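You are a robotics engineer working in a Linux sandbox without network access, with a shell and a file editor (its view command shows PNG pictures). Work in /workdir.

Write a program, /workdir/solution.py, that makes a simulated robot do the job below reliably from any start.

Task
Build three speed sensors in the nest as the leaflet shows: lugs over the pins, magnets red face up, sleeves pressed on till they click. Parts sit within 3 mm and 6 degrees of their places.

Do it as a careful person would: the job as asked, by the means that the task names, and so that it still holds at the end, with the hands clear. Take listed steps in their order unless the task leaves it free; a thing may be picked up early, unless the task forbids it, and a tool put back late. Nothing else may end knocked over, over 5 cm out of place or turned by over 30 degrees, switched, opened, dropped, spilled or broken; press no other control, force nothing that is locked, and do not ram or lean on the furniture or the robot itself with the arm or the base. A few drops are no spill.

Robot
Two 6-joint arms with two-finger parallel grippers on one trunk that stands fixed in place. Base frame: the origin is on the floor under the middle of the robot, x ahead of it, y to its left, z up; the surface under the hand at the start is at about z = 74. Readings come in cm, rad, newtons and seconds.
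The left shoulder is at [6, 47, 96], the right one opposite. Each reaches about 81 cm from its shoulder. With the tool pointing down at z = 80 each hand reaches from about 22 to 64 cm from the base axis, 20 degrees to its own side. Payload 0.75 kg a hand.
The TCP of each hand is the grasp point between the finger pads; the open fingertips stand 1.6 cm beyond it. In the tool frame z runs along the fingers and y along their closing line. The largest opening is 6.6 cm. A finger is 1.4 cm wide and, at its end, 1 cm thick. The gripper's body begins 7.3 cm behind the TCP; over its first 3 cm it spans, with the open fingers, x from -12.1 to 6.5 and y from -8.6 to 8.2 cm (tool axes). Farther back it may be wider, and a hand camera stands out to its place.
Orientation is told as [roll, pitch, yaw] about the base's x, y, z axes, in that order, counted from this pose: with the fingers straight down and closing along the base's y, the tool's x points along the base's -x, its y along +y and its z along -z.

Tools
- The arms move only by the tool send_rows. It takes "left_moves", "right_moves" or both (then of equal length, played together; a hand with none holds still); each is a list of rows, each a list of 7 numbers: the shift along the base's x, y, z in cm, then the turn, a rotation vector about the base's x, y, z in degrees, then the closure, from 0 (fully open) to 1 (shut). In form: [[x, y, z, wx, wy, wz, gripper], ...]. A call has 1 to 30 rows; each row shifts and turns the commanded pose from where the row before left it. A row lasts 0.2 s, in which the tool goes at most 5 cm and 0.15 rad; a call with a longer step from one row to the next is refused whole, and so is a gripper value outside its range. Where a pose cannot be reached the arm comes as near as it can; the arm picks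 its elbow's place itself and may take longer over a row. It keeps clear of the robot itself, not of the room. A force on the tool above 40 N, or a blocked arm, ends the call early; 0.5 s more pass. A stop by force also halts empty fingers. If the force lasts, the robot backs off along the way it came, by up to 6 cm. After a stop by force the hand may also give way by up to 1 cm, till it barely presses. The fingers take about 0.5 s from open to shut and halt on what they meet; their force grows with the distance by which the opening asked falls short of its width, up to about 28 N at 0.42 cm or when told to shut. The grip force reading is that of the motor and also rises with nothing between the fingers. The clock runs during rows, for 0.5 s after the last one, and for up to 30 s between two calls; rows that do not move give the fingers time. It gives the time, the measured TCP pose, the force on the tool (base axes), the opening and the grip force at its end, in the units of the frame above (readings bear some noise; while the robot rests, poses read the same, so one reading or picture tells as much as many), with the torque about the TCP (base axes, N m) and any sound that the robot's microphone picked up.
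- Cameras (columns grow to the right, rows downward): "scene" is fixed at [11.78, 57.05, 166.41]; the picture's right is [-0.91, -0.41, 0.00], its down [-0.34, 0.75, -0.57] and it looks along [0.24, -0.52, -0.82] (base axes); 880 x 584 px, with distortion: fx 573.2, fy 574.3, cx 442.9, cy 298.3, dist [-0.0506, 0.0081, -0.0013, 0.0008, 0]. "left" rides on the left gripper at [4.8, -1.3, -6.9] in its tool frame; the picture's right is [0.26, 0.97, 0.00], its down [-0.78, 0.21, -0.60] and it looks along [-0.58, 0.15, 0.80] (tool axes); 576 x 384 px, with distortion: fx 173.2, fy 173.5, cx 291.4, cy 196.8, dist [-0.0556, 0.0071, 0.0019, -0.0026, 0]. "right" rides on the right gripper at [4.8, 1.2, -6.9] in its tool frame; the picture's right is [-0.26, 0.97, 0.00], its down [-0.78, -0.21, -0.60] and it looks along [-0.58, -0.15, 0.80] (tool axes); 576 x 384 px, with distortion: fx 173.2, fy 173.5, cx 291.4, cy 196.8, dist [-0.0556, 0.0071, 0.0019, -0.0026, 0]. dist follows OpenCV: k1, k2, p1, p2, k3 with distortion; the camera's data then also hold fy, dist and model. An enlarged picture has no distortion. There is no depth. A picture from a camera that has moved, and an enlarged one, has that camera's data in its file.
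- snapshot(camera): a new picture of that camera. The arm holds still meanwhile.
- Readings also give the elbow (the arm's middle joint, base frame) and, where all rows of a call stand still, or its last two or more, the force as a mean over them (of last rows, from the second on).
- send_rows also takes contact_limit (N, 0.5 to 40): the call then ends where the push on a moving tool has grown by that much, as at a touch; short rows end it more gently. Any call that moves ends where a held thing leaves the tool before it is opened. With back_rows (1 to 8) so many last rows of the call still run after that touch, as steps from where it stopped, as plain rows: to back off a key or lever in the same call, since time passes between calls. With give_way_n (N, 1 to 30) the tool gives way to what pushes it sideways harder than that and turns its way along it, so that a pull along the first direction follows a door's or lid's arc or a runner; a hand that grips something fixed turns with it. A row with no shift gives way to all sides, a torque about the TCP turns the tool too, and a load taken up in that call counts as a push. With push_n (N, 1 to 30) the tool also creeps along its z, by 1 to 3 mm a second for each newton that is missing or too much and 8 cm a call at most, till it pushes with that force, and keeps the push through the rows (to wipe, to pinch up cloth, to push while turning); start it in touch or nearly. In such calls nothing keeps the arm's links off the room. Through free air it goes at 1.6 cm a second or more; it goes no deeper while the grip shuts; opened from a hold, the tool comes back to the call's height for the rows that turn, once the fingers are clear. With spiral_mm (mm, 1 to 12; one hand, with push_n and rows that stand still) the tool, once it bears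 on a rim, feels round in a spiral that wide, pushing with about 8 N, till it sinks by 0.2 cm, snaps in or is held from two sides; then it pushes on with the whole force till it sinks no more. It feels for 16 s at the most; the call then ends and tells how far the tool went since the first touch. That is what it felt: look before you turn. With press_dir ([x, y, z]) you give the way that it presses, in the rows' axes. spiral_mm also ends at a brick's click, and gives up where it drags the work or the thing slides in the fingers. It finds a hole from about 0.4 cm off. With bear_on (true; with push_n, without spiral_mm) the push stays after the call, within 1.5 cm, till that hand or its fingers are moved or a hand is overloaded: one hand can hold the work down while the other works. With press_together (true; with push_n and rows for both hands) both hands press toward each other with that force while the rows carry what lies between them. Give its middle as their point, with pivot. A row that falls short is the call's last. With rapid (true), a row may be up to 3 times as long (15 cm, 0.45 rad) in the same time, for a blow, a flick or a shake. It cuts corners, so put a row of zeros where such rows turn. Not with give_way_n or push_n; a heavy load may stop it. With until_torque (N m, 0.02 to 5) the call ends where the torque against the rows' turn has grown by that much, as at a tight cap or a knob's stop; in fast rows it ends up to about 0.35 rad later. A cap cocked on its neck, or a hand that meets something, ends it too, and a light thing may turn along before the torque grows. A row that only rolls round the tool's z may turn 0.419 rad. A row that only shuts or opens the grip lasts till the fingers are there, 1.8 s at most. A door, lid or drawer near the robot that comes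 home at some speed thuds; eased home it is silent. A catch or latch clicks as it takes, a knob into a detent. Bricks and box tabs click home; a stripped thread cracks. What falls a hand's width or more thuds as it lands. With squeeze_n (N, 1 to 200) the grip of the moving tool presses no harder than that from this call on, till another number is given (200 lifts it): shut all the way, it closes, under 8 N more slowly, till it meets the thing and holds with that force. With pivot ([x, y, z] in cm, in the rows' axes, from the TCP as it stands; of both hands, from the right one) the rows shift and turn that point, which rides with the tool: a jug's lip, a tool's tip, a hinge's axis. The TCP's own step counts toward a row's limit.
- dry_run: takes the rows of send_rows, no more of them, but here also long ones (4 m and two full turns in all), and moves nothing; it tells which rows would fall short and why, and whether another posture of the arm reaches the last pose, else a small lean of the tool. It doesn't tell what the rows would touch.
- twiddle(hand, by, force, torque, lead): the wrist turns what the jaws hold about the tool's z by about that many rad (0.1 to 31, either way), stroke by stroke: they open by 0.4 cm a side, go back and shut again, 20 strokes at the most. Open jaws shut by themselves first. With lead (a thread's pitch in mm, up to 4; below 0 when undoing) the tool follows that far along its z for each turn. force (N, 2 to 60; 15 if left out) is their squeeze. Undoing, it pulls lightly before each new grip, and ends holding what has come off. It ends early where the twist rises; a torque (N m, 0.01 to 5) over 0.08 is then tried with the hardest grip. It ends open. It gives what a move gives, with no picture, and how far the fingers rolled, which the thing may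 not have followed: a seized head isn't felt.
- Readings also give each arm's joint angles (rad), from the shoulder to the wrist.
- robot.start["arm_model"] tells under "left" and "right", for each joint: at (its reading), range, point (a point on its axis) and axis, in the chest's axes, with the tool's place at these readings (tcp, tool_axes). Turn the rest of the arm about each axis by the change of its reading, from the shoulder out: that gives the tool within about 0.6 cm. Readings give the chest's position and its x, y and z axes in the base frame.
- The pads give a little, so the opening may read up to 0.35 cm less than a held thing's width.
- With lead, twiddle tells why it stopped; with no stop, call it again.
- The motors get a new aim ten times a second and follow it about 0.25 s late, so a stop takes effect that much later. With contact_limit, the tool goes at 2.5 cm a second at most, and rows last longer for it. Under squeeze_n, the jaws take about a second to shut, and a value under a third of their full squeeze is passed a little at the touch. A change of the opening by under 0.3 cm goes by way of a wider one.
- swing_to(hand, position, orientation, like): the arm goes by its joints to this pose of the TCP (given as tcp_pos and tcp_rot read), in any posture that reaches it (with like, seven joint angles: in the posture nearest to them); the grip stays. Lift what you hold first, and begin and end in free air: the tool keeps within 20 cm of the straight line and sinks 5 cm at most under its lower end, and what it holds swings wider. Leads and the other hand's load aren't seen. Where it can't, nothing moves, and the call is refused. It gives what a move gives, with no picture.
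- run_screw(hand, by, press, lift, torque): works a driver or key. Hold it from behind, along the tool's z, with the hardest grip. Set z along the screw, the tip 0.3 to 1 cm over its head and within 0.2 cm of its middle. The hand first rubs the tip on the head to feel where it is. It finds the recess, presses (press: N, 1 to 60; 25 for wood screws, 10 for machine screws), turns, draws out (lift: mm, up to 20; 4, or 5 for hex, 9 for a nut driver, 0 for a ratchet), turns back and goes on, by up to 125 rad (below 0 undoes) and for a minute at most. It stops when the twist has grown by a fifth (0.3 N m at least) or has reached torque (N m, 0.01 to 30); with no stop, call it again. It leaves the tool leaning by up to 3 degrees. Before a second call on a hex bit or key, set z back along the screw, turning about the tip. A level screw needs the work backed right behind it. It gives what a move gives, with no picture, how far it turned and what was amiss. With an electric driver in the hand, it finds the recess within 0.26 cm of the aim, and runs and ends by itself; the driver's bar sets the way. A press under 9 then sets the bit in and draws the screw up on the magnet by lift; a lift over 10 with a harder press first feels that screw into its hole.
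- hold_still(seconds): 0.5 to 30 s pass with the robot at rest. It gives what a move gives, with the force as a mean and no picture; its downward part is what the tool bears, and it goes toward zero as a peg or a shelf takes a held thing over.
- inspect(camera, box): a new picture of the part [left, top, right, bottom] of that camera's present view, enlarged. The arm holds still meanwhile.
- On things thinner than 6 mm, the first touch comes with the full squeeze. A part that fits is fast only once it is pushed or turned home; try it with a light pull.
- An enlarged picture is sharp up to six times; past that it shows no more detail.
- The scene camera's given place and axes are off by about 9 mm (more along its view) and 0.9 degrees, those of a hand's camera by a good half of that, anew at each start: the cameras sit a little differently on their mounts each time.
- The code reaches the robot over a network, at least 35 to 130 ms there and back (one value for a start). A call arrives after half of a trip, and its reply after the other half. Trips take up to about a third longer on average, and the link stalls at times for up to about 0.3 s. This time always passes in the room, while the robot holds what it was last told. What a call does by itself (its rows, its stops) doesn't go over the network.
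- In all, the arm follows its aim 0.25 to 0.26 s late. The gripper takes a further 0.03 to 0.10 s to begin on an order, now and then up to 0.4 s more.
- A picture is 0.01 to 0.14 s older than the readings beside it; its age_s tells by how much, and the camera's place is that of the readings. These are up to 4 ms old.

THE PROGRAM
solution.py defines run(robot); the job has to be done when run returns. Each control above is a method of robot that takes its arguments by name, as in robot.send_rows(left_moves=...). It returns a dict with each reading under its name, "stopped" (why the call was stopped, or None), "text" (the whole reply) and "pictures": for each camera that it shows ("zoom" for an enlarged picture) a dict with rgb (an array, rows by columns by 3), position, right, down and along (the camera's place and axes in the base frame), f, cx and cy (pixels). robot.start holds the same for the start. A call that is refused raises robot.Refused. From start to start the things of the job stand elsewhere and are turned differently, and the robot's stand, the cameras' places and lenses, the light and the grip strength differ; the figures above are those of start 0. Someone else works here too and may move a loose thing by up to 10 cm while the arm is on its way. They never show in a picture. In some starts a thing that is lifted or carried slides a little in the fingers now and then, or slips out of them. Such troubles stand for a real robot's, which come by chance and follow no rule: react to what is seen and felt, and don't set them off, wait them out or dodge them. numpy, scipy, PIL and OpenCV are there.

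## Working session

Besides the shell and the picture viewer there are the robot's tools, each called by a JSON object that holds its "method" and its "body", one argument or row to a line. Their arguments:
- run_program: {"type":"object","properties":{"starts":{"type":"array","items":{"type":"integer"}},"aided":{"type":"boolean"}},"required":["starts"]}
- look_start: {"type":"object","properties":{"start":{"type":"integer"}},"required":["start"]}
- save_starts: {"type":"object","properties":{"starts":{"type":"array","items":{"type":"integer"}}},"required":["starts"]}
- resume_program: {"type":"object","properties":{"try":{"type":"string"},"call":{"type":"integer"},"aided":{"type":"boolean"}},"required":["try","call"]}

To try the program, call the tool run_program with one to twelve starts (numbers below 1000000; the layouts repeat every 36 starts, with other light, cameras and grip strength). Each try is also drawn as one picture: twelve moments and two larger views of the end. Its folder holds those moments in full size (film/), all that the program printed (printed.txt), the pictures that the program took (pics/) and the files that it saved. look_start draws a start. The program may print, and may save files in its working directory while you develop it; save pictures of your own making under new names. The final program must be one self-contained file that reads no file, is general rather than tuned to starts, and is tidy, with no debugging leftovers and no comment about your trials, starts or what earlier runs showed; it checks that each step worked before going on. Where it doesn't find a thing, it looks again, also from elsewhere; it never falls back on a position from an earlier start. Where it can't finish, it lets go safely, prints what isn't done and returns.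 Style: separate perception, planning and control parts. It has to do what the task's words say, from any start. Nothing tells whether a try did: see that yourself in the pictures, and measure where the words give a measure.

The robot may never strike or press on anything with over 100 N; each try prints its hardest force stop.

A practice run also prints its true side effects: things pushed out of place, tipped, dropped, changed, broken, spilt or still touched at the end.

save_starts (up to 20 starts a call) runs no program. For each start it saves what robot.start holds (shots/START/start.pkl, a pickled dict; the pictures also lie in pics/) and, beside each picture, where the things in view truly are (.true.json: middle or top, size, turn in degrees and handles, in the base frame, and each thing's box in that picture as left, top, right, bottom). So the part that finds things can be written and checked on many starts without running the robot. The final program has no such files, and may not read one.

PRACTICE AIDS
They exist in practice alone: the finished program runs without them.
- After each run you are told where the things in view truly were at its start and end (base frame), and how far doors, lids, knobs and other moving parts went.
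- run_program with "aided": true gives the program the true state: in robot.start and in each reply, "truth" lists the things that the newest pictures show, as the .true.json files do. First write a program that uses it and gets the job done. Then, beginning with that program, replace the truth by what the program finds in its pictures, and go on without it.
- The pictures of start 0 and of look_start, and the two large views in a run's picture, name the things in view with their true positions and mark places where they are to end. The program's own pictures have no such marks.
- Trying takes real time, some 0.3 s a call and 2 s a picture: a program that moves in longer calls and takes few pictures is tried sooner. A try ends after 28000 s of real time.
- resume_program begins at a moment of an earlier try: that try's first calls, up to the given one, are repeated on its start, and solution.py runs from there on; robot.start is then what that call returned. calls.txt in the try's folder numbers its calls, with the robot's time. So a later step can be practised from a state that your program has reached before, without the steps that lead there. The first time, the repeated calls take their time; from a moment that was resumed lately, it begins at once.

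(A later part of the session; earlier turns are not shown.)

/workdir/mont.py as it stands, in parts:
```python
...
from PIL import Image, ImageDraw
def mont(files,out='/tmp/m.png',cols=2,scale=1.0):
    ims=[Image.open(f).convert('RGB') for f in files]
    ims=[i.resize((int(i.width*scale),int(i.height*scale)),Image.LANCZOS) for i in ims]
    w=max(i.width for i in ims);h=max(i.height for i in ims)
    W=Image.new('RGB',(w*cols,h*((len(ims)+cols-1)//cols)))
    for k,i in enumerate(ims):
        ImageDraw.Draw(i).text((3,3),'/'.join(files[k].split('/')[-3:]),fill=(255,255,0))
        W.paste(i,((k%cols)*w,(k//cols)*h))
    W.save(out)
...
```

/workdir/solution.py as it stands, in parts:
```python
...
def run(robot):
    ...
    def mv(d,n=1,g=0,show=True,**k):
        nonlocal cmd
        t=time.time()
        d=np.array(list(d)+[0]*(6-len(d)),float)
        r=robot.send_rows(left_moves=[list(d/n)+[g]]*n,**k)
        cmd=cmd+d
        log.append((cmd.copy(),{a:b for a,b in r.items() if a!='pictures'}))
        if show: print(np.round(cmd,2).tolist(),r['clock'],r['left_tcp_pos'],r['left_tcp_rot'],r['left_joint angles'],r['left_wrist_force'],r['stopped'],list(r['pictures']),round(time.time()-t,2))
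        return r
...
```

```bash
cd /workdir; head -95 runs/004_start0/printed.txt | cut -c1-220; ls runs/004_start0 runs/004_start0/pics
```

```text
/workdir/runs/004_start0 ['.link', 'solution.py', 'printed.txt', 'pics'] 2
[0.0, 0.0, 0.0, 0.0, 0.0, 0.0] 0.8 [34.74, 7.11, 101.17] [0.01, 0.005, -0.002] [0.948, 0.492, 0.0, 1.026, -0.002, 1.635, 0.944] [5.3, -7.5, 5.2] None [] 0.77
clock: 0.8
left_tcp_pos: [34.74, 7.11, 101.17]
left_tcp_rot: [0.01, 0.005, -0.002]
left_wrist_force: [5.3, -7.5, 5.2]
left_mean force: [5.02, -6.49, 4.05]
left_moment: [0.25, 0.27, 0.0]
left_width: 6.59
left_finger_force: 0.0
left_joint angles: [0.948, 0.492, 0.0, 1.026, -0.002, 1.635, 0.944]
left_elbow: [17.34, 31.05, 119.54]
right_tcp_pos: [31.12, -16.97, 106.71]
right_tcp_rot: [-0.009, 0.007, 0.0]
right_wrist_force: [-0.2, -0.5, -0.1]
right_mean force: [-0.68, -0.64, -0.65]
right_moment: [-0.05, 0.02, 0.0]
right_width: 6.6
right_finger_force: 0.0
right_joint angles: [0.874, 0.117, 0.0, 1.401, 0.0, 1.635, 0.873]
right_elbow: [12.08, -39.57, 125.13]
left joints allow a turn about the tool's z of: [4.014, -2.094]
chest position: [0.0, 0.02, 95.99]
chest axes: [[1.0, 0.0, 0.0], [0.0, 1.0, 0.0], [0.0, 0.0, 1.0]]
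dict_keys(['stopped', 'text', 'clock', 'left_tcp_pos', 'left_tcp_rot', 'left_wrist_force', 'left_mean force', 'left_moment', 'left_width', 'left_finger_force', 'left_joint angles', 'left_elbow', 'right_tcp_pos', 'right_t
[0.0, 0.0, 0.0, 0.0, 0.0, 0.0] 1.6 [34.73, 7.12, 101.16] [0.01, 0.005, -0.002] [0.948, 0.492, 0.0, 1.026, -0.002, 1.634, 0.944] [5.9, -7.4, 4.7] None [] 0.51
[0.0, 0.0, 0.0, 0.0, 0.0, 0.0] 2.4 [34.73, 7.12, 101.15] [0.01, 0.005, -0.002] [0.948, 0.492, 0.0, 1.028, -0.002, 1.634, 0.944] [5.6, -7.4, 4.3] None [] 0.72
[5.0, -5.0, -12.0, 0.0, 0.0, 0.0] 4.2 [39.42, 2.43, 89.51] [0.01, 0.008, -0.002] [0.927, 0.826, 0.0, 0.829, 0.0, 1.501, 0.925] [-13.7, 17.3, -0.6] None [] 1.6
[5.0, -5.0, -12.0, 0.0, 0.0, 0.0] 5.1 [39.47, 2.39, 89.51] [0.009, 0.007, -0.002] [0.927, 0.827, 0.0, 0.826, 0.0, 1.501, 0.925] [-12.3, 16.1, -0.7] None [] 0.63
[5.0, -5.0, -12.0, 0.0, 0.0, 0.0] 6.7 [39.49, 2.39, 89.53] [0.009, 0.007, -0.002] [0.927, 0.827, 0.0, 0.824, 0.0, 1.501, 0.925] [-11.4, 14.7, -0.5] None [] 2.05
[5.15, -5.0, -12.0, 0.0, 0.0, 0.0] 7.6 [39.67, 2.24, 89.47] [0.005, 0.003, -0.002] [0.925, 0.834, 0.0, 0.812, 0.0, 1.501, 0.923] [-13.8, 18.3, -2.8] None [] 0.74
[5.3, -5.0, -12.0, 0.0, 0.0, 0.0] 8.4 [39.7, 2.21, 89.52] [0.003, 0.003, -0.002] [0.925, 0.836, 0.0, 0.81, 0.002, 1.503, 0.923] [-14.5, 19.3, -2.4] None [] 0.72
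[5.45, -5.0, -12.0, 0.0, 0.0, 0.0] 9.2 [39.91, 2.25, 89.44] [0.003, 0.003, -0.002] [0.922, 0.841, 0.0, 0.799, 0.002, 1.506, 0.92] [-15.1, 19.4, -1.9] None [] 0.59
[5.6, -5.0, -12.0, 0.0, 0.0, 0.0] 10.0 [40.07, 2.22, 89.51] [0.003, 0.003, -0.002] [0.92, 0.846, 0.0, 0.789, 0.002, 1.511, 0.918] [-14.6, 18.9, -2.8] None [] 0.67
[5.75, -5.0, -12.0, 0.0, 0.0, 0.0] 11.0 [40.18, 2.19, 89.57] [0.003, 0.003, -0.002] [0.918, 0.852, 0.0, 0.777, 0.002, 1.517, 0.916] [-12.4, 15.3, -1.4] None [] 0.73
[5.9, -5.0, -12.0, 0.0, 0.0, 0.0] 11.8 [40.31, 2.18, 89.51] [0.003, 0.003, -0.002] [0.916, 0.857, 0.0, 0.77, 0.002, 1.52, 0.915] [-14.8, 19.0, -1.9] None [] 1.21
[6.05, -5.0, -12.0, 0.0, 0.0, 0.0] 12.7 [40.54, 2.21, 89.58] [0.003, 0.003, -0.002] [0.915, 0.864, 0.0, 0.754, 0.002, 1.529, 0.913] [-15.8, 19.5, -3.5] None [] 0.54
[6.2, -5.0, -12.0, 0.0, 0.0, 0.0] 13.5 [40.63, 2.2, 89.54] [0.003, 0.003, 0.0] [0.913, 0.869, 0.0, 0.745, 0.002, 1.532, 0.911] [-15.6, 19.7, -2.9] None [] 0.71
[6.05, -5.0, -12.0, 0.0, 0.0, 0.0] 14.3 [40.63, 2.2, 89.53] [0.003, 0.003, 0.0] [0.911, 0.869, 0.0, 0.745, 0.002, 1.532, 0.911] [-3.5, 3.4, 1.6] None [] 0.71
[5.9, -5.0, -12.0, 0.0, 0.0, 0.0] 15.1 [40.56, 2.31, 89.26] [0.009, 0.007, 0.0] [0.913, 0.869, 0.0, 0.754, 0.002, 1.529, 0.911] [7.2, -8.4, 3.7] None [] 0.51
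[5.75, -5.0, -12.0, 0.0, 0.0, 0.0] 15.9 [40.44, 2.38, 88.91] [0.012, 0.011, -0.002] [0.913, 0.869, 0.0, 0.766, 0.002, 1.524, 0.911] [9.1, -10.3, 3.3] None [] 0.54
[5.6, -5.0, -12.0, 0.0, 0.0, 0.0] 16.7 [40.33, 2.36, 88.87] [0.014, 0.013, -0.002] [0.915, 0.869, 0.0, 0.768, 0.002, 1.522, 0.913] [9.3, -10.7, 3.2] None [] 0.59
[5.45, -5.0, -12.0, 0.0, 0.0, 0.0] 17.5 [40.13, 2.44, 88.43] [0.019, 0.016, -0.002] [0.916, 0.867, 0.0, 0.785, 0.002, 1.515, 0.913] [12.3, -14.3, 2.9] None [] 1.21
[5.3, -5.0, -12.0, 0.0, 0.0, 0.0] 18.3 [39.99, 2.47, 88.19] [0.023, 0.019, -0.002] [0.918, 0.867, 0.0, 0.794, 0.002, 1.511, 0.915] [13.3, -16.2, 2.3] None [] 0.5
[5.15, -5.0, -12.0, 0.0, 0.0, 0.0] 19.1 [39.71, 2.55, 87.67] [0.03, 0.024, -0.002] [0.922, 0.867, 0.0, 0.812, 0.002, 1.503, 0.918] [15.5, -19.3, 0.6] None [] 0.49
[5.0, -5.0, -12.0, 0.0, 0.0, 0.0] 20.1 [39.49, 2.62, 87.41] [0.035, 0.028, -0.002] [0.923, 0.866, 0.0, 0.824, 0.002, 1.497, 0.92] [13.0, -15.8, -1.3] None [] 0.77
[4.85, -5.0, -12.0, 0.0, 0.0, 0.0] 20.9 [39.45, 2.61, 87.38] [0.035, 0.028, -0.002] [0.925, 0.864, 0.0, 0.827, 0.002, 1.496, 0.922] [16.5, -20.5, -0.6] None [] 0.49
[4.7, -5.0, -12.0, 0.0, 0.0, 0.0] 21.7 [39.24, 2.61, 87.39] [0.035, 0.028, -0.002] [0.927, 0.859, 0.0, 0.836, 0.002, 1.491, 0.925] [17.0, -21.3, -1.2] None [] 0.54
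[4.55, -5.0, -12.0, 0.0, 0.0, 0.0] 22.5 [39.11, 2.58, 87.39] [0.035, 0.026, -0.002] [0.93, 0.855, 0.0, 0.845, 0.002, 1.487, 0.927] [17.3, -21.0, -0.7] None [] 0.48
[4.4, -5.0, -12.0, 0.0, 0.0, 0.0] 23.3 [39.01, 2.56, 87.41] [0.035, 0.026, -0.002] [0.932, 0.85, 0.0, 0.852, 0.002, 1.484, 0.929] [15.7, -20.7, -1.3] None [] 1.41
[5.0, -5.0, -12.0, 0.0, 0.0, 0.0] 24.1 [39.33, 2.39, 88.0] [0.025, 0.019, -0.002] [0.929, 0.852, 0.0, 0.831, 0.002, 1.491, 0.927] [-6.3, 8.2, -5.5] None [] 0.7
[5.0, -4.85, -12.0, 0.0, 0.0, 0.0] 24.9 [39.42, 2.44, 88.05] [0.023, 0.019, -0.002] [0.927, 0.852, 0.0, 0.829, 0.002, 1.491, 0.925] [-1.6, 2.2, -4.4] None [] 0.57
[5.0, -4.7, -12.0, 0.0, 0.0, 0.0] 25.8 [39.38, 2.64, 87.77] [0.028, 0.023, -0.002] [0.925, 0.85, 0.0, 0.84, 0.002, 1.489, 0.923] [13.1, -19.6, 1.0] None [] 0.5
[5.0, -4.55, -12.0, 0.0, 0.0, 0.0] 26.6 [39.4, 2.79, 87.56] [0.032, 0.024, -0.002] [0.923, 0.85, 0.0, 0.848, 0.002, 1.485, 0.922] [15.0, -21.3, 0.7] None [] 0.69
[5.0, -4.4, -12.0, 0.0, 0.0, 0.0] 27.4 [39.34, 2.97, 87.39] [0.035, 0.028, -0.002] [0.922, 0.845, 0.0, 0.864, 0.002, 1.478, 0.92] [16.1, -21.7, 0.0] None [] 0.69
[5.0, -4.25, -12.0, 0.0, 0.0, 0.0] 28.2 [39.3, 3.13, 87.38] [0.035, 0.028, -0.002] [0.922, 0.84, 0.0, 0.874, 0.002, 1.473, 0.918] [15.5, -21.8, 0.1] None [] 0.65
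[5.0, -4.1, -12.0, 0.0, 0.0, 0.0] 29.0 [39.31, 3.23, 87.4] [0.035, 0.028, -0.002] [0.92, 0.834, 0.0, 0.883, 0.002, 1.47, 0.916] [15.8, -21.3, -0.4] None [] 1.48
[5.0, -3.95, -12.0, 0.0, 0.0, 0.0] 29.8 [39.38, 3.43, 87.49] [0.033, 0.028, 0.0] [0.916, 0.826, 0.0, 0.895, 0.002, 1.464, 0.915] [16.2, -21.6, -0.7] None [] 0.62
[5.0, -3.8, -12.0, 0.0, 0.0, 0.0] 30.6 [39.32, 3.6, 87.46] [0.033, 0.028, 0.0] [0.915, 0.819, 0.0, 0.911, 0.002, 1.456, 0.913] [15.9, -20.5, -1.3] None [] 0.51
[5.0, -3.95, -12.0, 0.0, 0.0, 0.0] 31.4 [39.33, 3.61, 87.48] [0.033, 0.028, 0.0] [0.915, 0.819, 0.0, 0.911, 0.002, 1.456, 0.913] [3.6, -4.5, -3.2] None [] 0.54
[5.0, -4.1, -12.0, 0.0, 0.0, 0.0] 32.3 [39.43, 3.51, 87.67] [0.029, 0.024, 0.0] [0.915, 0.817, 0.0, 0.906, 0.002, 1.457, 0.913] [-3.7, 4.7, -6.3] None [] 0.55
[5.0, -4.25, -12.0, 0.0, 0.0, 0.0] 33.1 [39.54, 3.35, 88.04] [0.024, 0.021, -0.002] [0.915, 0.817, 0.0, 0.892, 0.002, 1.464, 0.913] [-5.2, 7.3, -4.1] None [] 0.51
[5.0, -4.4, -12.0, 0.0, 0.0, 0.0] 33.9 [39.56, 3.15, 88.4] [0.019, 0.016, -0.002] [0.916, 0.819, 0.0, 0.88, 0.002, 1.47, 0.915] [-7.2, 10.9, -3.9] None [] 0.5
[5.0, -4.55, -12.0, 0.0, 0.0, 0.0] 34.9 [39.55, 2.98, 88.68] [0.016, 0.014, -0.002] [0.918, 0.819, 0.0, 0.871, 0.002, 1.475, 0.915] [-9.7, 11.7, -4.2] None [] 1.53
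[5.0, -4.7, -12.0, 0.0, 0.0, 0.0] 35.8 [39.61, 2.8, 89.02] [0.011, 0.009, -0.002] [0.92, 0.819, 0.0, 0.859, 0.002, 1.478, 0.916] [-10.4, 14.5, -3.9] None [] 0.72
[5.0, -4.85, -12.0, 0.0, 0.0, 0.0] 36.6 [39.57, 2.58, 89.34] [0.005, 0.005, -0.002] [0.923, 0.819, 0.0, 0.846, 0.002, 1.485, 0.92] [-12.7, 18.3, -3.9] None [] 0.71
[5.0, -5.0, -12.0, 0.0, 0.0, 0.0] 37.4 [39.62, 2.48, 89.53] [0.002, 0.004, -0.002] [0.923, 0.819, 0.0, 0.84, 0.002, 1.487, 0.92] [-13.0, 19.2, -2.4] None [] 0.5
[5.0, -5.15, -12.0, 0.0, 0.0, 0.0] 38.2 [39.68, 2.33, 89.53] [0.002, 0.004, -0.002] [0.923, 0.829, 0.0, 0.822, 0.002, 1.496, 0.922] [-14.4, 19.8, -2.9] None [] 0.72
[5.0, -5.3, -12.0, 0.0, 0.0, 0.0] 39.0 [39.62, 2.19, 89.5] [0.004, 0.004, -0.002] [0.927, 0.833, 0.0, 0.815, 0.002, 1.499, 0.923] [-14.6, 19.9, -2.6] None [] 0.74
[5.0, -5.45, -12.0, 0.0, 0.0, 0.0] 39.8 [39.71, 2.04, 89.52] [0.004, 0.004, -0.002] [0.927, 0.843, 0.0, 0.794, 0.002, 1.51, 0.923] [-14.4, 20.3, -2.1] None [] 1.46
[5.0, -5.6, -12.0, 0.0, 0.0, 0.0] 40.7 [39.7, 1.87, 89.5] [0.002, 0.004, -0.002] [0.929, 0.85, 0.0, 0.784, 0.002, 1.513, 0.925] [-13.9, 20.3, -3.0] None [] 0.81
[5.0, -5.0, -12.0, 0.0, 0.0, 0.0] 41.5 [39.37, 2.32, 88.28] [0.021, 0.018, -0.002] [0.929, 0.85, 0.0, 0.822, 0.002, 1.496, 0.927] [11.0, -14.9, 1.8] None [] 0.72
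[5.0, -5.0, -11.85, 0.0, 0.0, 0.0] 42.5 [39.36, 2.36, 88.23] [0.023, 0.019, -0.002] [0.929, 0.85, 0.0, 0.826, 0.002, 1.496, 0.927] [2.4, -3.3, -2.5] None [] 0.79
[5.0, -5.0, -11.7, 0.0, 0.0, 0.0] 43.3 [39.33, 2.4, 88.26] [0.024, 0.021, -0.002] [0.929, 0.85, 0.0, 0.824, 0.002, 1.499, 0.927] [-4.5, 5.1, -4.8] None [] 0.7
[5.0, -5.0, -11.55, 0.0, 0.0, 0.0] 44.1 [39.29, 2.45, 88.28] [0.026, 0.023, -0.002] [0.929, 0.85, 0.0, 0.824, 0.002, 1.503, 0.927] [-2.4, 2.5, -6.4] None [] 0.72
[5.0, -5.0, -11.4, 0.0, 0.0, 0.0] 44.9 [39.3, 2.45, 88.43] [0.026, 0.023, -0.002] [0.929, 0.85, 0.0, 0.819, 0.002, 1.508, 0.927] [-4.6, 6.3, -5.3] None [] 1.34
[5.0, -5.0, -11.25, 0.0, 0.0, 0.0] 45.7 [39.31, 2.44, 88.6] [0.026, 0.023, -0.002] [0.929, 0.85, 0.0, 0.815, 0.002, 1.513, 0.925] [-4.9, 5.9, -6.3] None [] 0.53
[5.0, -5.0, -11.1, 0.0, 0.0, 0.0] 46.5 [39.34, 2.38, 88.82] [0.026, 0.021, -0.002] [0.929, 0.85, 0.0, 0.806, 0.002, 1.52, 0.925] [-5.7, 7.1, -5.1] None [] 0.65
[5.0, -5.0, -10.95, 0.0, 0.0, 0.0] 47.3 [39.38, 2.39, 89.04] [0.025, 0.021, -0.002] [0.929, 0.85, 0.0, 0.799, 0.002, 1.525, 0.925] [-2.8, 4.8, -4.8] None [] 0.56
[5.0, -5.0, -10.8, 0.0, 0.0, 0.0] 48.1 [39.38, 2.4, 89.07] [0.025, 0.021, -0.002] [0.929, 0.85, 0.0, 0.799, 0.002, 1.527, 0.925] [-2.5, 2.8, -5.4] None [] 0.6
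[5.0, -5.0, -10.95, 0.0, 0.0, 0.0] 49.0 [39.39, 2.36, 89.1] [0.025, 0.021, 0.0] [0.929, 0.848, 0.0, 0.799, 0.002, 1.527, 0.925] [0.9, -2.9, -3.0] None [] 0.51
[5.0, -5.0, -11.1, 0.0, 0.0, 0.0] 49.8 [39.39, 2.36, 89.11] [0.025, 0.021, 0.0] [0.929, 0.848, 0.0, 0.799, 0.002, 1.527, 0.925] [7.3, -9.0, 0.3] None [] 0.67
[5.0, -5.0, -11.25, 0.0, 0.0, 0.0] 50.6 [39.43, 2.33, 89.12] [0.023, 0.019, 0.0] [0.927, 0.848, 0.0, 0.799, 0.002, 1.524, 0.925] [9.6, -12.3, 0.9] None [] 1.4
[5.0, -5.0, -11.4, 0.0, 0.0, 0.0] 51.4 [39.41, 2.37, 88.85] [0.021, 0.02, 0.0] [0.927, 0.848, 0.0, 0.808, 0.002, 1.513, 0.925] [11.5, -15.5, 1.9] None [] 0.65
[5.0, -5.0, -11.55, 0.0, 0.0, 0.0] 52.2 [39.42, 2.37, 88.85] [0.021, 0.017, 0.0] [0.927, 0.848, 0.0, 0.808, 0.002, 1.513, 0.925] [5.1, -7.5, 0.9] None [] 0.53
[5.0, -5.0, -11.7, 0.0, 0.0, 0.0] 53.0 [39.47, 2.31, 88.86] [0.017, 0.016, 0.0] [0.927, 0.848, 0.0, 0.81, 0.002, 1.508, 0.925] [8.6, -11.6, 2.8] None [] 0.6
[5.0, -5.0, -11.85, 0.0, 0.0, 0.0] 53.8 [39.45, 2.31, 88.71] [0.017, 0.016, 0.0] [0.927, 0.846, 0.0, 0.813, 0.002, 1.504, 0.925] [10.4, -13.1, 3.1] None [] 0.69
[5.0, -5.0, -12.0, 0.0, 0.0, 0.0] 54.6 [39.48, 2.32, 88.61] [0.017, 0.016, 0.0] [0.927, 0.846, 0.0, 0.819, 0.002, 1.499, 0.925] [10.0, -13.3, 3.1] None [] 0.54
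[5.0, -5.0, -12.15, 0.0, 0.0, 0.0] 55.5 [39.46, 2.34, 88.47] [0.017, 0.016, 0.0] [0.927, 0.846, 0.0, 0.824, 0.002, 1.494, 0.925] [9.9, -13.3, 2.9] None [] 0.55
[5.0, -5.0, -12.3, 0.0, 0.0, 0.0] 56.3 [39.46, 2.34, 88.37] [0.017, 0.014, 0.0] [0.927, 0.846, 0.0, 0.827, 0.002, 1.491, 0.925] [10.0, -13.3, 2.4] None [] 1.45
[5.0, -5.0, -12.45, 0.0, 0.0, 0.0] 57.1 [39.46, 2.34, 88.2] [0.015, 0.014, 0.0] [0.927, 0.846, 0.0, 0.834, 0.002, 1.484, 0.925] [9.0, -13.2, 2.5] None [] 0.76
[5.0, -5.0, -12.6, 0.0, 0.0, 0.0] 57.9 [39.49, 2.33, 88.15] [0.014, 0.014, 0.0] [0.927, 0.846, 0.0, 0.836, 0.002, 1.48, 0.925] [9.0, -11.0, 3.4] None [] 0.7
[5.0, -5.0, -12.0, 0.0, 0.0, 0.0] 58.7 [39.41, 2.45, 88.19] [0.021, 0.017, 0.0] [0.927, 0.846, 0.0, 0.834, 0.002, 1.489, 0.925] [-7.5, 9.0, -3.4] None [] 0.45
taken 1.0326862335205078
2.75 times; it has an f, cx and cy of its own 0.7516763210296631
runs/004_start0:
calls.txt
film
film.png
log.pkl
pics
printed.txt
solution.py

runs/004_start0/pics:
000_left.json
000_left.png
000_right.json
000_right.png
000_scene.json
000_scene.png
080_left.json
080_left.png
081_zoom.json
081_zoom.png
```

```bash
cd /workdir; mkdir -p dev; cat > dev/util.py <<'E'
import json,pickle,numpy as np,cv2
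from scipy.spatial.transform import Rotation as Rot
from scipy.optimize import least_squares
np.set_printoptions(precision=3,suppress=True,linewidth=170)
def camR(p): 
    R=np.array([p['right'],p['down'],p['along']]).T
    u,s,v=np.linalg.svd(R);return u@v
def K_(p): return np.array([[p['f'],0,p['cx']],[0,p.get('fy',p['f']),p['cy']],[0,0,1.]])
def proj(p,X,R=None,t=None):
    R=camR(p) if R is None else R; t=np.array(p['position']) if t is None else t
    Y=(np.atleast_2d(X)-t)@R
    return cv2.projectPoints(Y.astype(float),np.zeros(3),np.zeros(3),K_(p),np.array(p.get('dist',np.zeros(5)),float))[0][:,0]
def truecam(p,things):
    X=[];U=[]
    h,w=p['rgb'].shape[:2]
    for t in things:
        if 'box' in t and 'board' not in t['name'] and 'head' not in t['name']:
            b=t['box']
            if b[0]>0 and b[1]>0 and b[2]<w-1 and b[3]<h-1:
                X.append(t['centre']);U.append([(b[0]+b[2])/2,(b[1]+b[3])/2])
    X=np.array(X);U=np.array(U);R0=camR(p);t0=np.array(p['position'])
    if len(X)<4: return None
    f=lambda x:np.r_[(proj(p,X,Rot.from_rotvec(x[:3]).as_matrix()@R0,t0+x[3:])-U).ravel(),x[3:]*0.3]
    s=least_squares(f,np.zeros(6),loss='soft_l1',f_scale=0.7)
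    return Rot.from_rotvec(s.x[:3]).as_matrix()@R0,t0+s.x[3:],s.x,np.median(np.abs(s.fun)),len(X)
E
cat > dev/a1.py <<'E'
from util import *
from PIL import Image
tiles=[]
for s in range(20):
    st=pickle.load(open(f'../shots/{s}/start.pkl','rb'))
    out=[]
    for c in ['scene','left','right']:
        th=json.load(open(f'../shots/{s}/pics/000_{c}.true.json'))['things']
        p=st['pictures'][c]
        r=truecam(p,th)
        if r is None: continue
        out.append(f"{c[0]} {np.round(np.degrees(r[2][:3]),1)} {np.round(r[2][3:],1)} {r[3]:.1f} {r[4]}")
        if c=='scene':
            xs=np.arange(75,20,-0.2);ys=np.arange(25,-35,-0.2)
            G=np.stack(np.meshgrid(xs,ys,indexing='ij'),-1).reshape(-1,2)
            uv=proj(p,np.c_[G,np.full(len(G),76.5)],r[0],r[1]).reshape(len(xs),len(ys),2).astype(np.float32)
            im=cv2.remap(p['rgb'],uv[...,0],uv[...,1],cv2.INTER_LINEAR)
            for x in (30,40,50,60,70): cv2.line(im,(0,int((75-x)/.2)),(8,int((75-x)/.2)),(255,255,0))
            cv2.line(im,(125,0),(125,400),(255,255,0))
            for sy in (47,-47): cv2.circle(im,(int((25-sy)/.2),int((75-6)/.2)),300,(255,0,255))
            cv2.putText(im,str(s),(3,15),0,.5,(255,255,0))
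            tiles.append(im)
    print(s,' | '.join(out))
Image.fromarray(np.vstack([np.hstack(tiles[i:i+5]) for i in range(0,20,5)])).save('/tmp/m.png')
E
cd dev; python3 a1.py
```

```text
0 s [-0.2 -0.4  0.1] [-0.9  1.9  0.7] 0.3 10 | l [-1.8 -0.2 -1.5] [-0.2 -0.1 -0.1] 0.1 8 | r [ 0.4 -2.1 -2.6] [ 0.5  0.8 -1. ] 0.2 8
1 s [ 0.3  0.2 -1. ] [-0.4 -0.2 -0.5] 0.2 12 | l [-0.6 -0.4  2.7] [-0.4  0.2 -0.3] 0.1 5 | r [ 2.4  1.5 -0.7] [-0.3  0.   0.8] 0.2 10
2 s [-0.8  0.   0.7] [-0.1 -1.9  0.6] 0.2 12 | l [ 0.4 -1.4 -2.1] [ 0.4 -0.3 -0.3] 0.1 7 | r [1.8 2.8 1.3] [-0.6 -0.2  0.8] 0.2 9
3 s [ 0.5 -0.5  0.8] [0.1 0.3 0.6] 0.1 11 | l [ 2.3 -4.   1.9] [ 0.4 -0.9 -1.4] 0.1 7 | r [-0.1  0.3  0.9] [ 0.4 -1.  -0.5] 0.2 8
4 s [-0.3  0.5 -0.9] [-0.5 -2.7  1.1] 0.2 12 | l [-0.6 -1.9  0.4] [-0.5 -0.2  0. ] 0.2 7 | r [-0.3 -0.9  1.3] [-0.4  0.2 -0.6] 0.2 11
5 s [-0.5  0.2 -0.2] [ 0.7 -0.3 -0.3] 0.2 11 | l [-3.9  2.7  3.5] [-0.5  0.1  0.9] 0.1 5 | r [ 4.7  1.3 -1.1] [-0.4  0.1  0. ] 0.1 8
6 s [ 1.2 -0.9  0.1] [-1.   0.2  1.8] 0.3 11 | l [-0.2  1.   1.5] [0.1 0.6 0.2] 0.2 8 | r [-2.6 -1.   3. ] [ 1.3 -0.3 -1.3] 0.2 10
7 s [-0.2  0.  -0.3] [-0.3  0.3 -0.1] 0.2 12 | l [ 0.5 -1.5  0.2] [-0.  -0.5  0.2] 0.1 9 | r [ 1.1 -3.1 -1.4] [-0.3  0.7 -1.3] 0.2 7
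8 s [-1.3 -0.3  0.1] [-0.3 -0.   0.2] 0.2 12 | l [-2.1 -1.4  0.8] [-0.6 -0.9  0.1] 0.2 9 | r [-1.6 -1.3  2.2] [ 0.5  0.2 -0.8] 0.1 8
9 s [ 0.6 -1.2 -0.2] [-0.   1.3 -0.8] 0.1 11 | l [-2.3 -2.   0.6] [-0.2 -0.4 -0.7] 0.2 8 | r [2.4 0.6 0.1] [ 0.1 -0.   0. ] 0.1 10
10 s [-0.6  0.6  0. ] [ 0.4  0.9 -0.9] 0.2 12 | l [-1.1  1.7  1.3] [ 0.1  0.6 -0. ] 0.2 7 | r [-3.7 -3.   7.7] [ 0.1 -0.8 -1. ] 0.1 9
11 s [ 0.3  0.4 -0.1] [0.5 0.6 1.4] 0.2 12 | l [-3.5 -0.5  0.1] [-1.  -0.3 -0.3] 0.3 10 | r [ 0.8 -1.6  4.7] [-0.5  0.5 -0.5] 0.2 11
12 s [-0.2  1.2  0. ] [0.2 0.7 0. ] 0.2 12 | l [2.3 2.9 1. ] [ 1.5  0.5 -1.1] 0.1 4 | r [-0.5 -2.6  5.6] [-0.  -0.5  0. ] 0.1 10
13 s [ 0.1 -0.1 -0. ] [ 0.4 -0.8  0.1] 0.1 12 | l [-0.4 -0.3  2.1] [-0.7 -0.4  0.3] 0.2 10 | r [-4.5 -3.   5.3] [ 0.5  0.2 -0.9] 0.3 10
14 s [-0.   0.6 -0.3] [ 0.4 -1.1  0.5] 0.2 12 | l [ 0.1 -1.4  1.1] [ 0.5  0.4 -0.9] 0.1 6 | r [ 0.5 -3.5  1.2] [-0.5  0.3 -0.3] 0.3 9
15 s [ 0.3 -0.6  0.2] [0.2 0.1 0.3] 0.3 11 | l [-4.3  2.8 -0.2] [-1.5  0.3  1.1] 0.2 9 | r [-1.3  1.   3. ] [0.8 0.3 0.5] 0.2 9
16 s [-0.2 -0.6  0.2] [-0.5  0.6 -0.3] 0.2 12 | l [ 1.6 -3.8  1. ] [-0.7 -0.6 -0.7] 0.1 6 | r [ 2.  -2.9 -2.7] [-0.9  0.4 -0.4] 0.2 9
17 s [0.1 0.6 0. ] [-0.8  0.4  0.9] 0.2 11 | r [2.3 2.8 0.2] [ 0.4 -1.3 -0. ] 0.3 8
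18 s [0.1 0.2 0.8] [0.6 0.2 0.2] 0.2 12 | l [ 2.9 -1.7  1. ] [-0.1 -0.  -0.1] 0.1 6 | r [0.4 2.8 0.8] [ 0.3 -0.1 -0.4] 0.2 11
19 s [-0.6  0.3 -0. ] [ 1.2  0.2 -0.3] 0.2 10 | l [ 3.1 -1.8 -4.8] [ 0.2  0.3 -0.9] 0.1 7 | r [-2.1 -5.5  5.5] [-1.1  0.4 -0.2] 0.3 6
```

View /tmp/m.png

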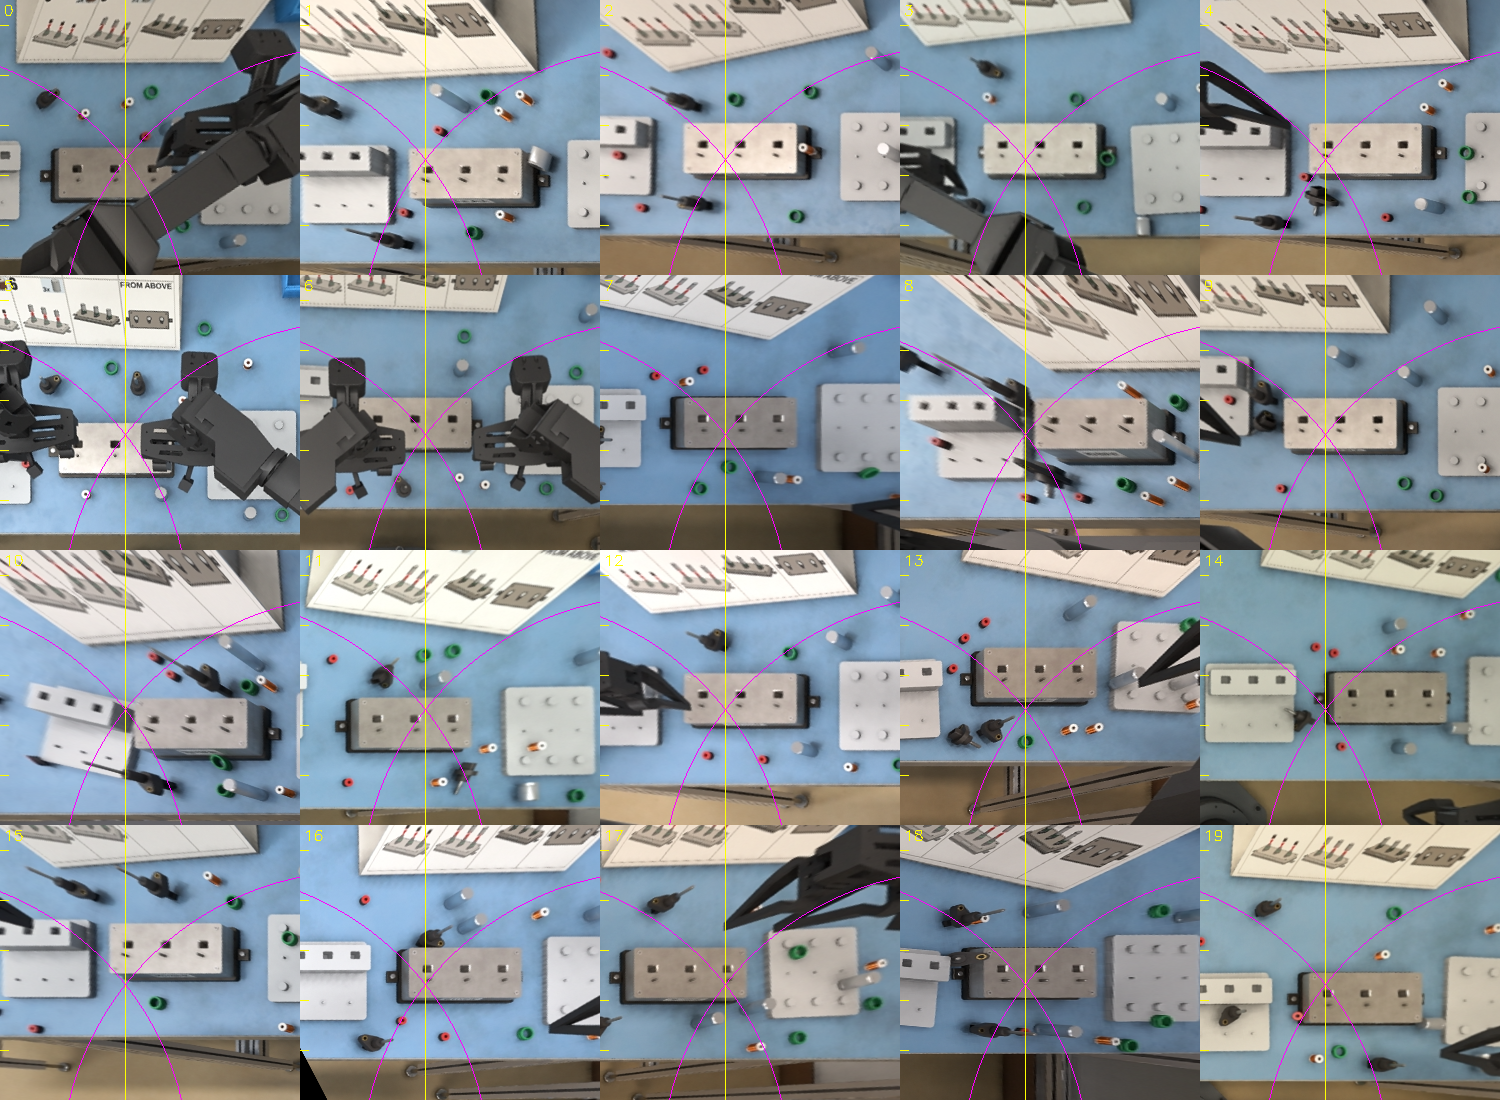

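```bash
cd /workdir; cat > dev/base0.py <<'E'
import numpy as np, time, pickle
from scipy.spatial.transform import Rotation as Rot
R0=np.diag([-1.,1,-1])
def rot_of(r): return Rot.from_euler('xyz',r).as_matrix()@R0
def rv(v): return Rot.from_rotvec(v).as_matrix()
def tool(az,lean=0,roll=0):
    return rv([0,0,np.radians(az)])@rv([0,-np.radians(lean),0])@rv([np.radians(roll),0,0])@R0
class B:
    def __init__(s,robot):
        s.robot=robot;s.r=robot.start;s.log=[]
        s.cmd={h:(np.array(s.r[h+'_tcp_pos']),rot_of(s.r[h+'_tcp_rot'])) for h in('left','right')}
        s.g={'left':0.,'right':0.}
        s.rec('start',s.r)
    def rec(s,kind,r):
        d={a:b for a,b in r.items() if a not in('pictures','text')}
        d['pictures']={c:{a:(b if a!='rgb' else b.shape) for a,b in p.items()} for c,p in r['pictures'].items()}
        s.log.append((kind,dict(s.cmd),d))
    def go(s,step=4.,astep=.13,hold=0,**T):
        n=1
        for h,(p,R) in T.items():
            n=max(n,np.linalg.norm(p-s.cmd[h][0])/step,Rot.from_matrix(R@s.cmd[h][1].T).magnitude()/astep)
        n=int(np.ceil(n));rows={}
        for h,(p,R) in T.items():
            rows[h+'_moves']=[list((p-s.cmd[h][0])/n)+list(np.degrees(Rot.from_matrix(R@s.cmd[h][1].T).as_rotvec())/n)+[s.g[h]]]*n+[[0]*6+[s.g[h]]]*hold
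            s.cmd[h]=(np.array(p,float),R)
        for i in range(0,n+hold,30):
            s.r=s.robot.send_rows(**{k:v[i:i+30] for k,v in rows.items()})
        if s.r['stopped']: print(s.r['stopped'])
        s.rec('move',s.r);return s.r
    def snap(s,c):
        r=s.robot.snapshot(camera=c);s.rec('snap',r);s.log[-1][2]['rgb']=r['pictures'][c]['rgb'];return r
    def zoom(s,c,box):
        r=s.robot.inspect(camera=c,box=box);s.rec('zoom_'+c,r);s.log[-1][2]['rgb']=r['pictures']['zoom']['rgb'];return r
    def save(s): pickle.dump(s.log,open('log.pkl','wb'))
E
cat dev/base0.py - > solution.py <<'E'
def run(robot):
    b=B(robot);rng=np.random.default_rng(1)
    t0=time.time()
    for i in range(30):
        T={}
        for h,sg in(('left',1),('right',-1)):
            while 1:
                p=np.array([rng.uniform(25,50),sg*rng.uniform(14,42),rng.uniform(90,100)])
                d=p[:2]-[6,47*sg]
                if 26<np.linalg.norm(d)<55: break
            az=np.degrees(np.arctan2(d[1],d[0]))
            T[h]=(p,tool(az*0.5+rng.uniform(-40,40),rng.uniform(-20,10),rng.uniform(-10,10)))
        b.go(**T)
        b.snap('left');b.snap('right')
        for k in range(2):
            b.go(**{h:(T[h][0]+rng.normal(0,.8,3),rv(rng.normal(0,.03,3))@T[h][1]) for h in T})
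    b.save();print(time.time()-t0)
E
```

```text
(no output)
```

{"method": "run_program", "body": {
  "starts": [0,10,13],
  "aided": true
}}

```text
start 0: the program ran to its end; ended at 117 s after 150 calls; force stops 0; side effects: none; picture: runs/005_start0/film.png
truly, at the start (base frame, cm): sensor head middle [56.1, 39.6, 77.2], turned 117.0 degrees; seal ring middle [57.5, -6.5, 74.4], turned -167.0 degrees; ring magnet middle [47.3, 41.6, 74.4], turned -155.0 degrees; copper coil middle [27.1, -39.4, 74.8], turned 85.0 degrees; sensor head middle [55.7, 15.2, 77.2], turned 30.0 degrees; seal ring middle [30.2, -13.0, 74.4], turned -173.0 degrees; ring magnet middle [48.5, -5.2, 74.4], turned 179.0 degrees; copper coil middle [52.8, 7.5, 74.8], turned -8.0 degrees; sensor head middle [27.9, 39.0, 77.2], turned 88.0 degrees; seal ring middle [29.7, -1.5, 74.4], turned 157.0 degrees; ring magnet middle [32.6, 27.5, 75.2], turned 139.0 degrees; copper coil middle [55.1, -1.3, 74.8], turned -89.0 degrees; sensor sleeve middle [26.8, -22.1, 75.8], turned 98.0 degrees; sensor sleeve middle [37.8, -12.9, 75.8], turned -88.0 degrees; sensor sleeve middle [50.0, -9.7, 75.8], turned -36.0 degrees; coil kit board middle [39.5, -25.5, 74.6], turned -90.0 degrees
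truly, at the end (base frame, cm): sensor head middle [56.1, 39.6, 77.2], turned 117.0 degrees; seal ring middle [57.5, -6.5, 74.4], turned -167.0 degrees; ring magnet middle [47.3, 41.6, 74.4], turned -155.0 degrees; copper coil middle [27.1, -39.4, 74.8], turned 85.0 degrees; sensor head middle [55.7, 15.2, 77.2], turned 30.0 degrees; seal ring middle [30.2, -13.0, 74.4], turned -173.0 degrees; ring magnet middle [48.5, -5.2, 74.4], turned 179.0 degrees; copper coil middle [52.8, 7.5, 74.8], turned -8.0 degrees; sensor head middle [27.9, 39.0, 77.2], turned 88.0 degrees; seal ring middle [29.7, -1.5, 74.4], turned 157.0 degrees; ring magnet middle [32.6, 27.5, 75.2], turned 139.0 degrees; copper coil middle [55.1, -1.3, 74.8], turned -89.0 degrees; sensor sleeve middle [26.8, -22.1, 75.8], turned 98.0 degrees; sensor sleeve middle [37.8, -12.9, 75.8], turned -88.0 degrees; sensor sleeve middle [50.0, -9.7, 75.8], turned -36.0 degrees; coil kit board middle [39.5, -25.5, 74.6], turned -90.0 degrees
153.36666584014893

start 10: the program ran to its end; ended at 110 s after 150 calls; force stops 0; side effects: none; picture: runs/005_start10/film.png
truly, at the start (base frame, cm): sensor head middle [47.2, 34.2, 77.2], turned -121.0 degrees; seal ring middle [28.3, -15.9, 74.4], turned -134.0 degrees; ring magnet middle [52.6, -4.8, 74.4], turned -72.0 degrees; copper coil middle [27.7, -29.3, 74.8], turned 15.0 degrees; sensor head middle [50.1, -15.6, 77.2], turned 84.0 degrees; seal ring middle [33.9, -15.7, 74.8], turned -131.0 degrees; ring magnet middle [56.3, -1.1, 74.4], turned -172.0 degrees; copper coil middle [26.6, -49.1, 74.8], turned 27.0 degrees; sensor head middle [28.7, -4.0, 77.2], turned -62.0 degrees; seal ring middle [50.2, -20.9, 74.4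], turned -86.0 degrees; ring magnet middle [34.3, 22.5, 74.8], turned -22.0 degrees; copper coil middle [50.3, -25.5, 74.8], turned -44.0 degrees; sensor sleeve middle [55.2, -22.2, 75.8], turned -92.0 degrees; sensor sleeve middle [27.5, -23.0, 75.8], turned 37.0 degrees; sensor sleeve middle [40.1, -40.2, 76.6], turned 68.0 degrees; head kit board middle [40.4, 11.9, 75.2], turned -103.0 degrees
truly, at the end (base frame, cm): sensor head middle [47.2, 34.2, 77.2], turned -121.0 degrees; seal ring middle [28.3, -15.9, 74.4], turned -134.0 degrees; ring magnet middle [52.6, -4.8, 74.4], turned -72.0 degrees; copper coil middle [27.7, -29.3, 74.8], turned 15.0 degrees; sensor head middle [50.1, -15.6, 77.2], turned 84.0 degrees; seal ring middle [33.9, -15.7, 74.8], turned -131.0 degrees; ring magnet middle [56.3, -1.1, 74.4], turned -172.0 degrees; copper coil middle [26.6, -49.1, 74.8], turned 27.0 degrees; sensor head middle [28.7, -4.0, 77.2], turned -62.0 degrees; seal ring middle [50.2, -20.9, 74.4], turned -86.0 degrees; ring magnet middle [34.3, 22.5, 74.8], turned -22.0 degrees; copper coil middle [50.3, -25.5, 74.8], turned -44.0 degrees; sensor sleeve middle [55.2, -22.2, 75.8], turned -92.0 degrees; sensor sleeve middle [27.5, -23.0, 75.8], turned 37.0 degrees; sensor sleeve middle [40.1, -40.2, 76.6], turned 68.0 degrees; head kit board middle [40.4, 11.9, 75.2], turned -103.0 degrees
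148.25354480743408

start 13: the program ran to its end; ended at 106 s after 150 calls; force stops 0; side effects: none; picture: runs/005_start13/film.png
truly, at the start (base frame, cm): sensor head middle [53.4, 39.4, 77.2], turned 58.0 degrees; seal ring middle [37.5, -2.3, 74.4], turned -111.0 degrees; ring magnet middle [62.0, 6.3, 74.4], turned -39.0 degrees; copper coil middle [39.8, -10.7, 74.8], turned -87.0 degrees; sensor head middle [38.2, 10.6, 75.2], turned -28.0 degrees; seal ring middle [50.1, -48.0, 74.4], turned -32.0 degrees; ring magnet middle [52.5, 12.9, 74.4], turned 86.0 degrees; copper coil middle [40.0, -15.8, 74.8], turned 108.0 degrees; sensor head middle [39.0, 6.2, 77.2], turned -58.0 degrees; seal ring middle [61.0, -34.6, 75.2], turned 106.0 degrees; ring magnet middle [58.7, 10.4, 74.4], turned 46.0 degrees; copper coil middle [44.7, -35.0, 75.6], turned 81.0 degrees; sensor sleeve middle [63.9, -11.7, 75.8], turned -138.0 degrees; sensor sleeve middle [49.0, -32.3, 76.6], turned 99.0 degrees; sensor sleeve middle [49.3, -20.2, 76.6], turned 105.0 degrees; coil kit board middle [52.7, -29.3, 74.6], turned -93.0 degrees
truly, at the end (base frame, cm): sensor head middle [53.4, 39.4, 77.2], turned 58.0 degrees; seal ring middle [37.5, -2.3, 74.4], turned -111.0 degrees; ring magnet middle [62.0, 6.3, 74.4], turned -39.0 degrees; copper coil middle [39.8, -10.7, 74.8], turned -87.0 degrees; sensor head middle [38.2, 10.6, 75.2], turned -28.0 degrees; seal ring middle [50.1, -48.0, 74.4], turned -32.0 degrees; ring magnet middle [52.5, 12.9, 74.4], turned 86.0 degrees; copper coil middle [40.0, -15.8, 74.8], turned 108.0 degrees; sensor head middle [39.0, 6.2, 77.2], turned -58.0 degrees; seal ring middle [61.0, -34.6, 75.2], turned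 106.0 degrees; ring magnet middle [58.7, 10.4, 74.4], turned 46.0 degrees; copper coil middle [44.7, -35.0, 75.6], turned 81.0 degrees; sensor sleeve middle [63.9, -11.7, 75.8], turned -138.0 degrees; sensor sleeve middle [49.0, -32.3, 76.6], turned 99.0 degrees; sensor sleeve middle [49.3, -20.2, 76.6], turned 105.0 degrees; head kit board middle [46.0, 25.0, 75.2], turned -88.0 degrees
144.50156116485596
```

```bash
cd /workdir; ls runs; tail -n3 runs/00[5-7]*/printed.txt
```

```text
002_start0
003_start4
004_start0
005_start0
005_start10
005_start13
==> runs/005_start0/printed.txt <==
153.36666584014893

==> runs/005_start10/printed.txt <==
148.25354480743408

==> runs/005_start13/printed.txt <==
144.50156116485596
```

```bash
cd /workdir/dev; cat > a2.py <<'E'
from util import *
from base0 import *
def fk(q,sg,P):
    # q: 6 joints
    L1,e1,L2,L3,h0,sx,sy=P[:7]; o=P[7:13]
    q=q+o
    yaw=-sg*q[0]
    R=rv([0,0,yaw]);p=np.array([sx,sy*sg,h0])
    R=R@rv([0,q[1],0]);p=p+R@[e1,0,L1]
    R=R@rv([0,q[2]-np.pi/2,0]);p=p+R@[L2,0,0]
    R=R@rv([-sg*q[3]*P[13],0,0])@rv([0,q[4],0])@rv([q[5]*-sg,0,0])
    p=p+R@[L3,0,0]
    return p,R@np.array([[0,0,1],[0,1,0],[-1,0,0.]])
if __name__=='__main__':
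  for s in (0,10,13):
    log=pickle.load(open(f'../runs/005_start{s}/log.pkl','rb'))
    for h,sg in(('left',1),('right',-1)):
        D=[(np.delete(d[h+'_joint angles'],2),np.array(d[h+'_tcp_pos']),rot_of(d[h+'_tcp_rot'])) for k,c,d in log if k=='move']
        best=None
        for s4 in (1,-1):
            def f(P):
                out=[]
                for q,p,R in D:
                    a,b=fk(q,sg,np.r_[P,s4]);out+=[a-p,Rot.from_matrix(b@R.T).as_rotvec()*40]
                return np.concatenate(out)
            r=least_squares(f,np.r_[30,6,30,20,96,6,47,np.zeros(6)])
            if best is None or r.cost<best[0].cost: best=(r,s4)
        r,s4=best
        print(s,h,s4,r.x,r.fun.reshape(-1,6).std(0))
E
python3 a2.py
```

```text
0 left 1 [30.308  4.207 29.987 19.975 95.95   5.99  46.995 -0.     0.058 -0.059 -0.     0.     0.001] [0.022 0.025 0.029 0.041 0.043 0.037]
0 right 1 [29.938  6.326 29.976 19.989 95.968  6.008 46.996 -0.    -0.013  0.012 -0.     0.     0.001] [0.025 0.026 0.027 0.039 0.047 0.045]
10 left 1 [30.206  4.797 29.981 19.954 95.973  6.011 47.     0.     0.038 -0.039 -0.    -0.001  0.001] [0.024 0.025 0.029 0.036 0.038 0.038]
10 right 1 [29.511  8.041 29.968 19.968 96.001  6.029 46.995  0.    -0.07   0.071 -0.    -0.001  0.001] [0.022 0.027 0.029 0.037 0.041 0.035]
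13 left 1 [29.754  7.05  29.991 19.964 95.993  5.999 47.007  0.    -0.036  0.036 -0.    -0.001  0.001] [0.025 0.024 0.029 0.041 0.045 0.041]
13 right 1 [30.277  4.463 29.98  19.963 95.93   5.999 46.997 -0.     0.049 -0.05  -0.     0.001  0.001] [0.023 0.024 0.028 0.041 0.044 0.044]
```

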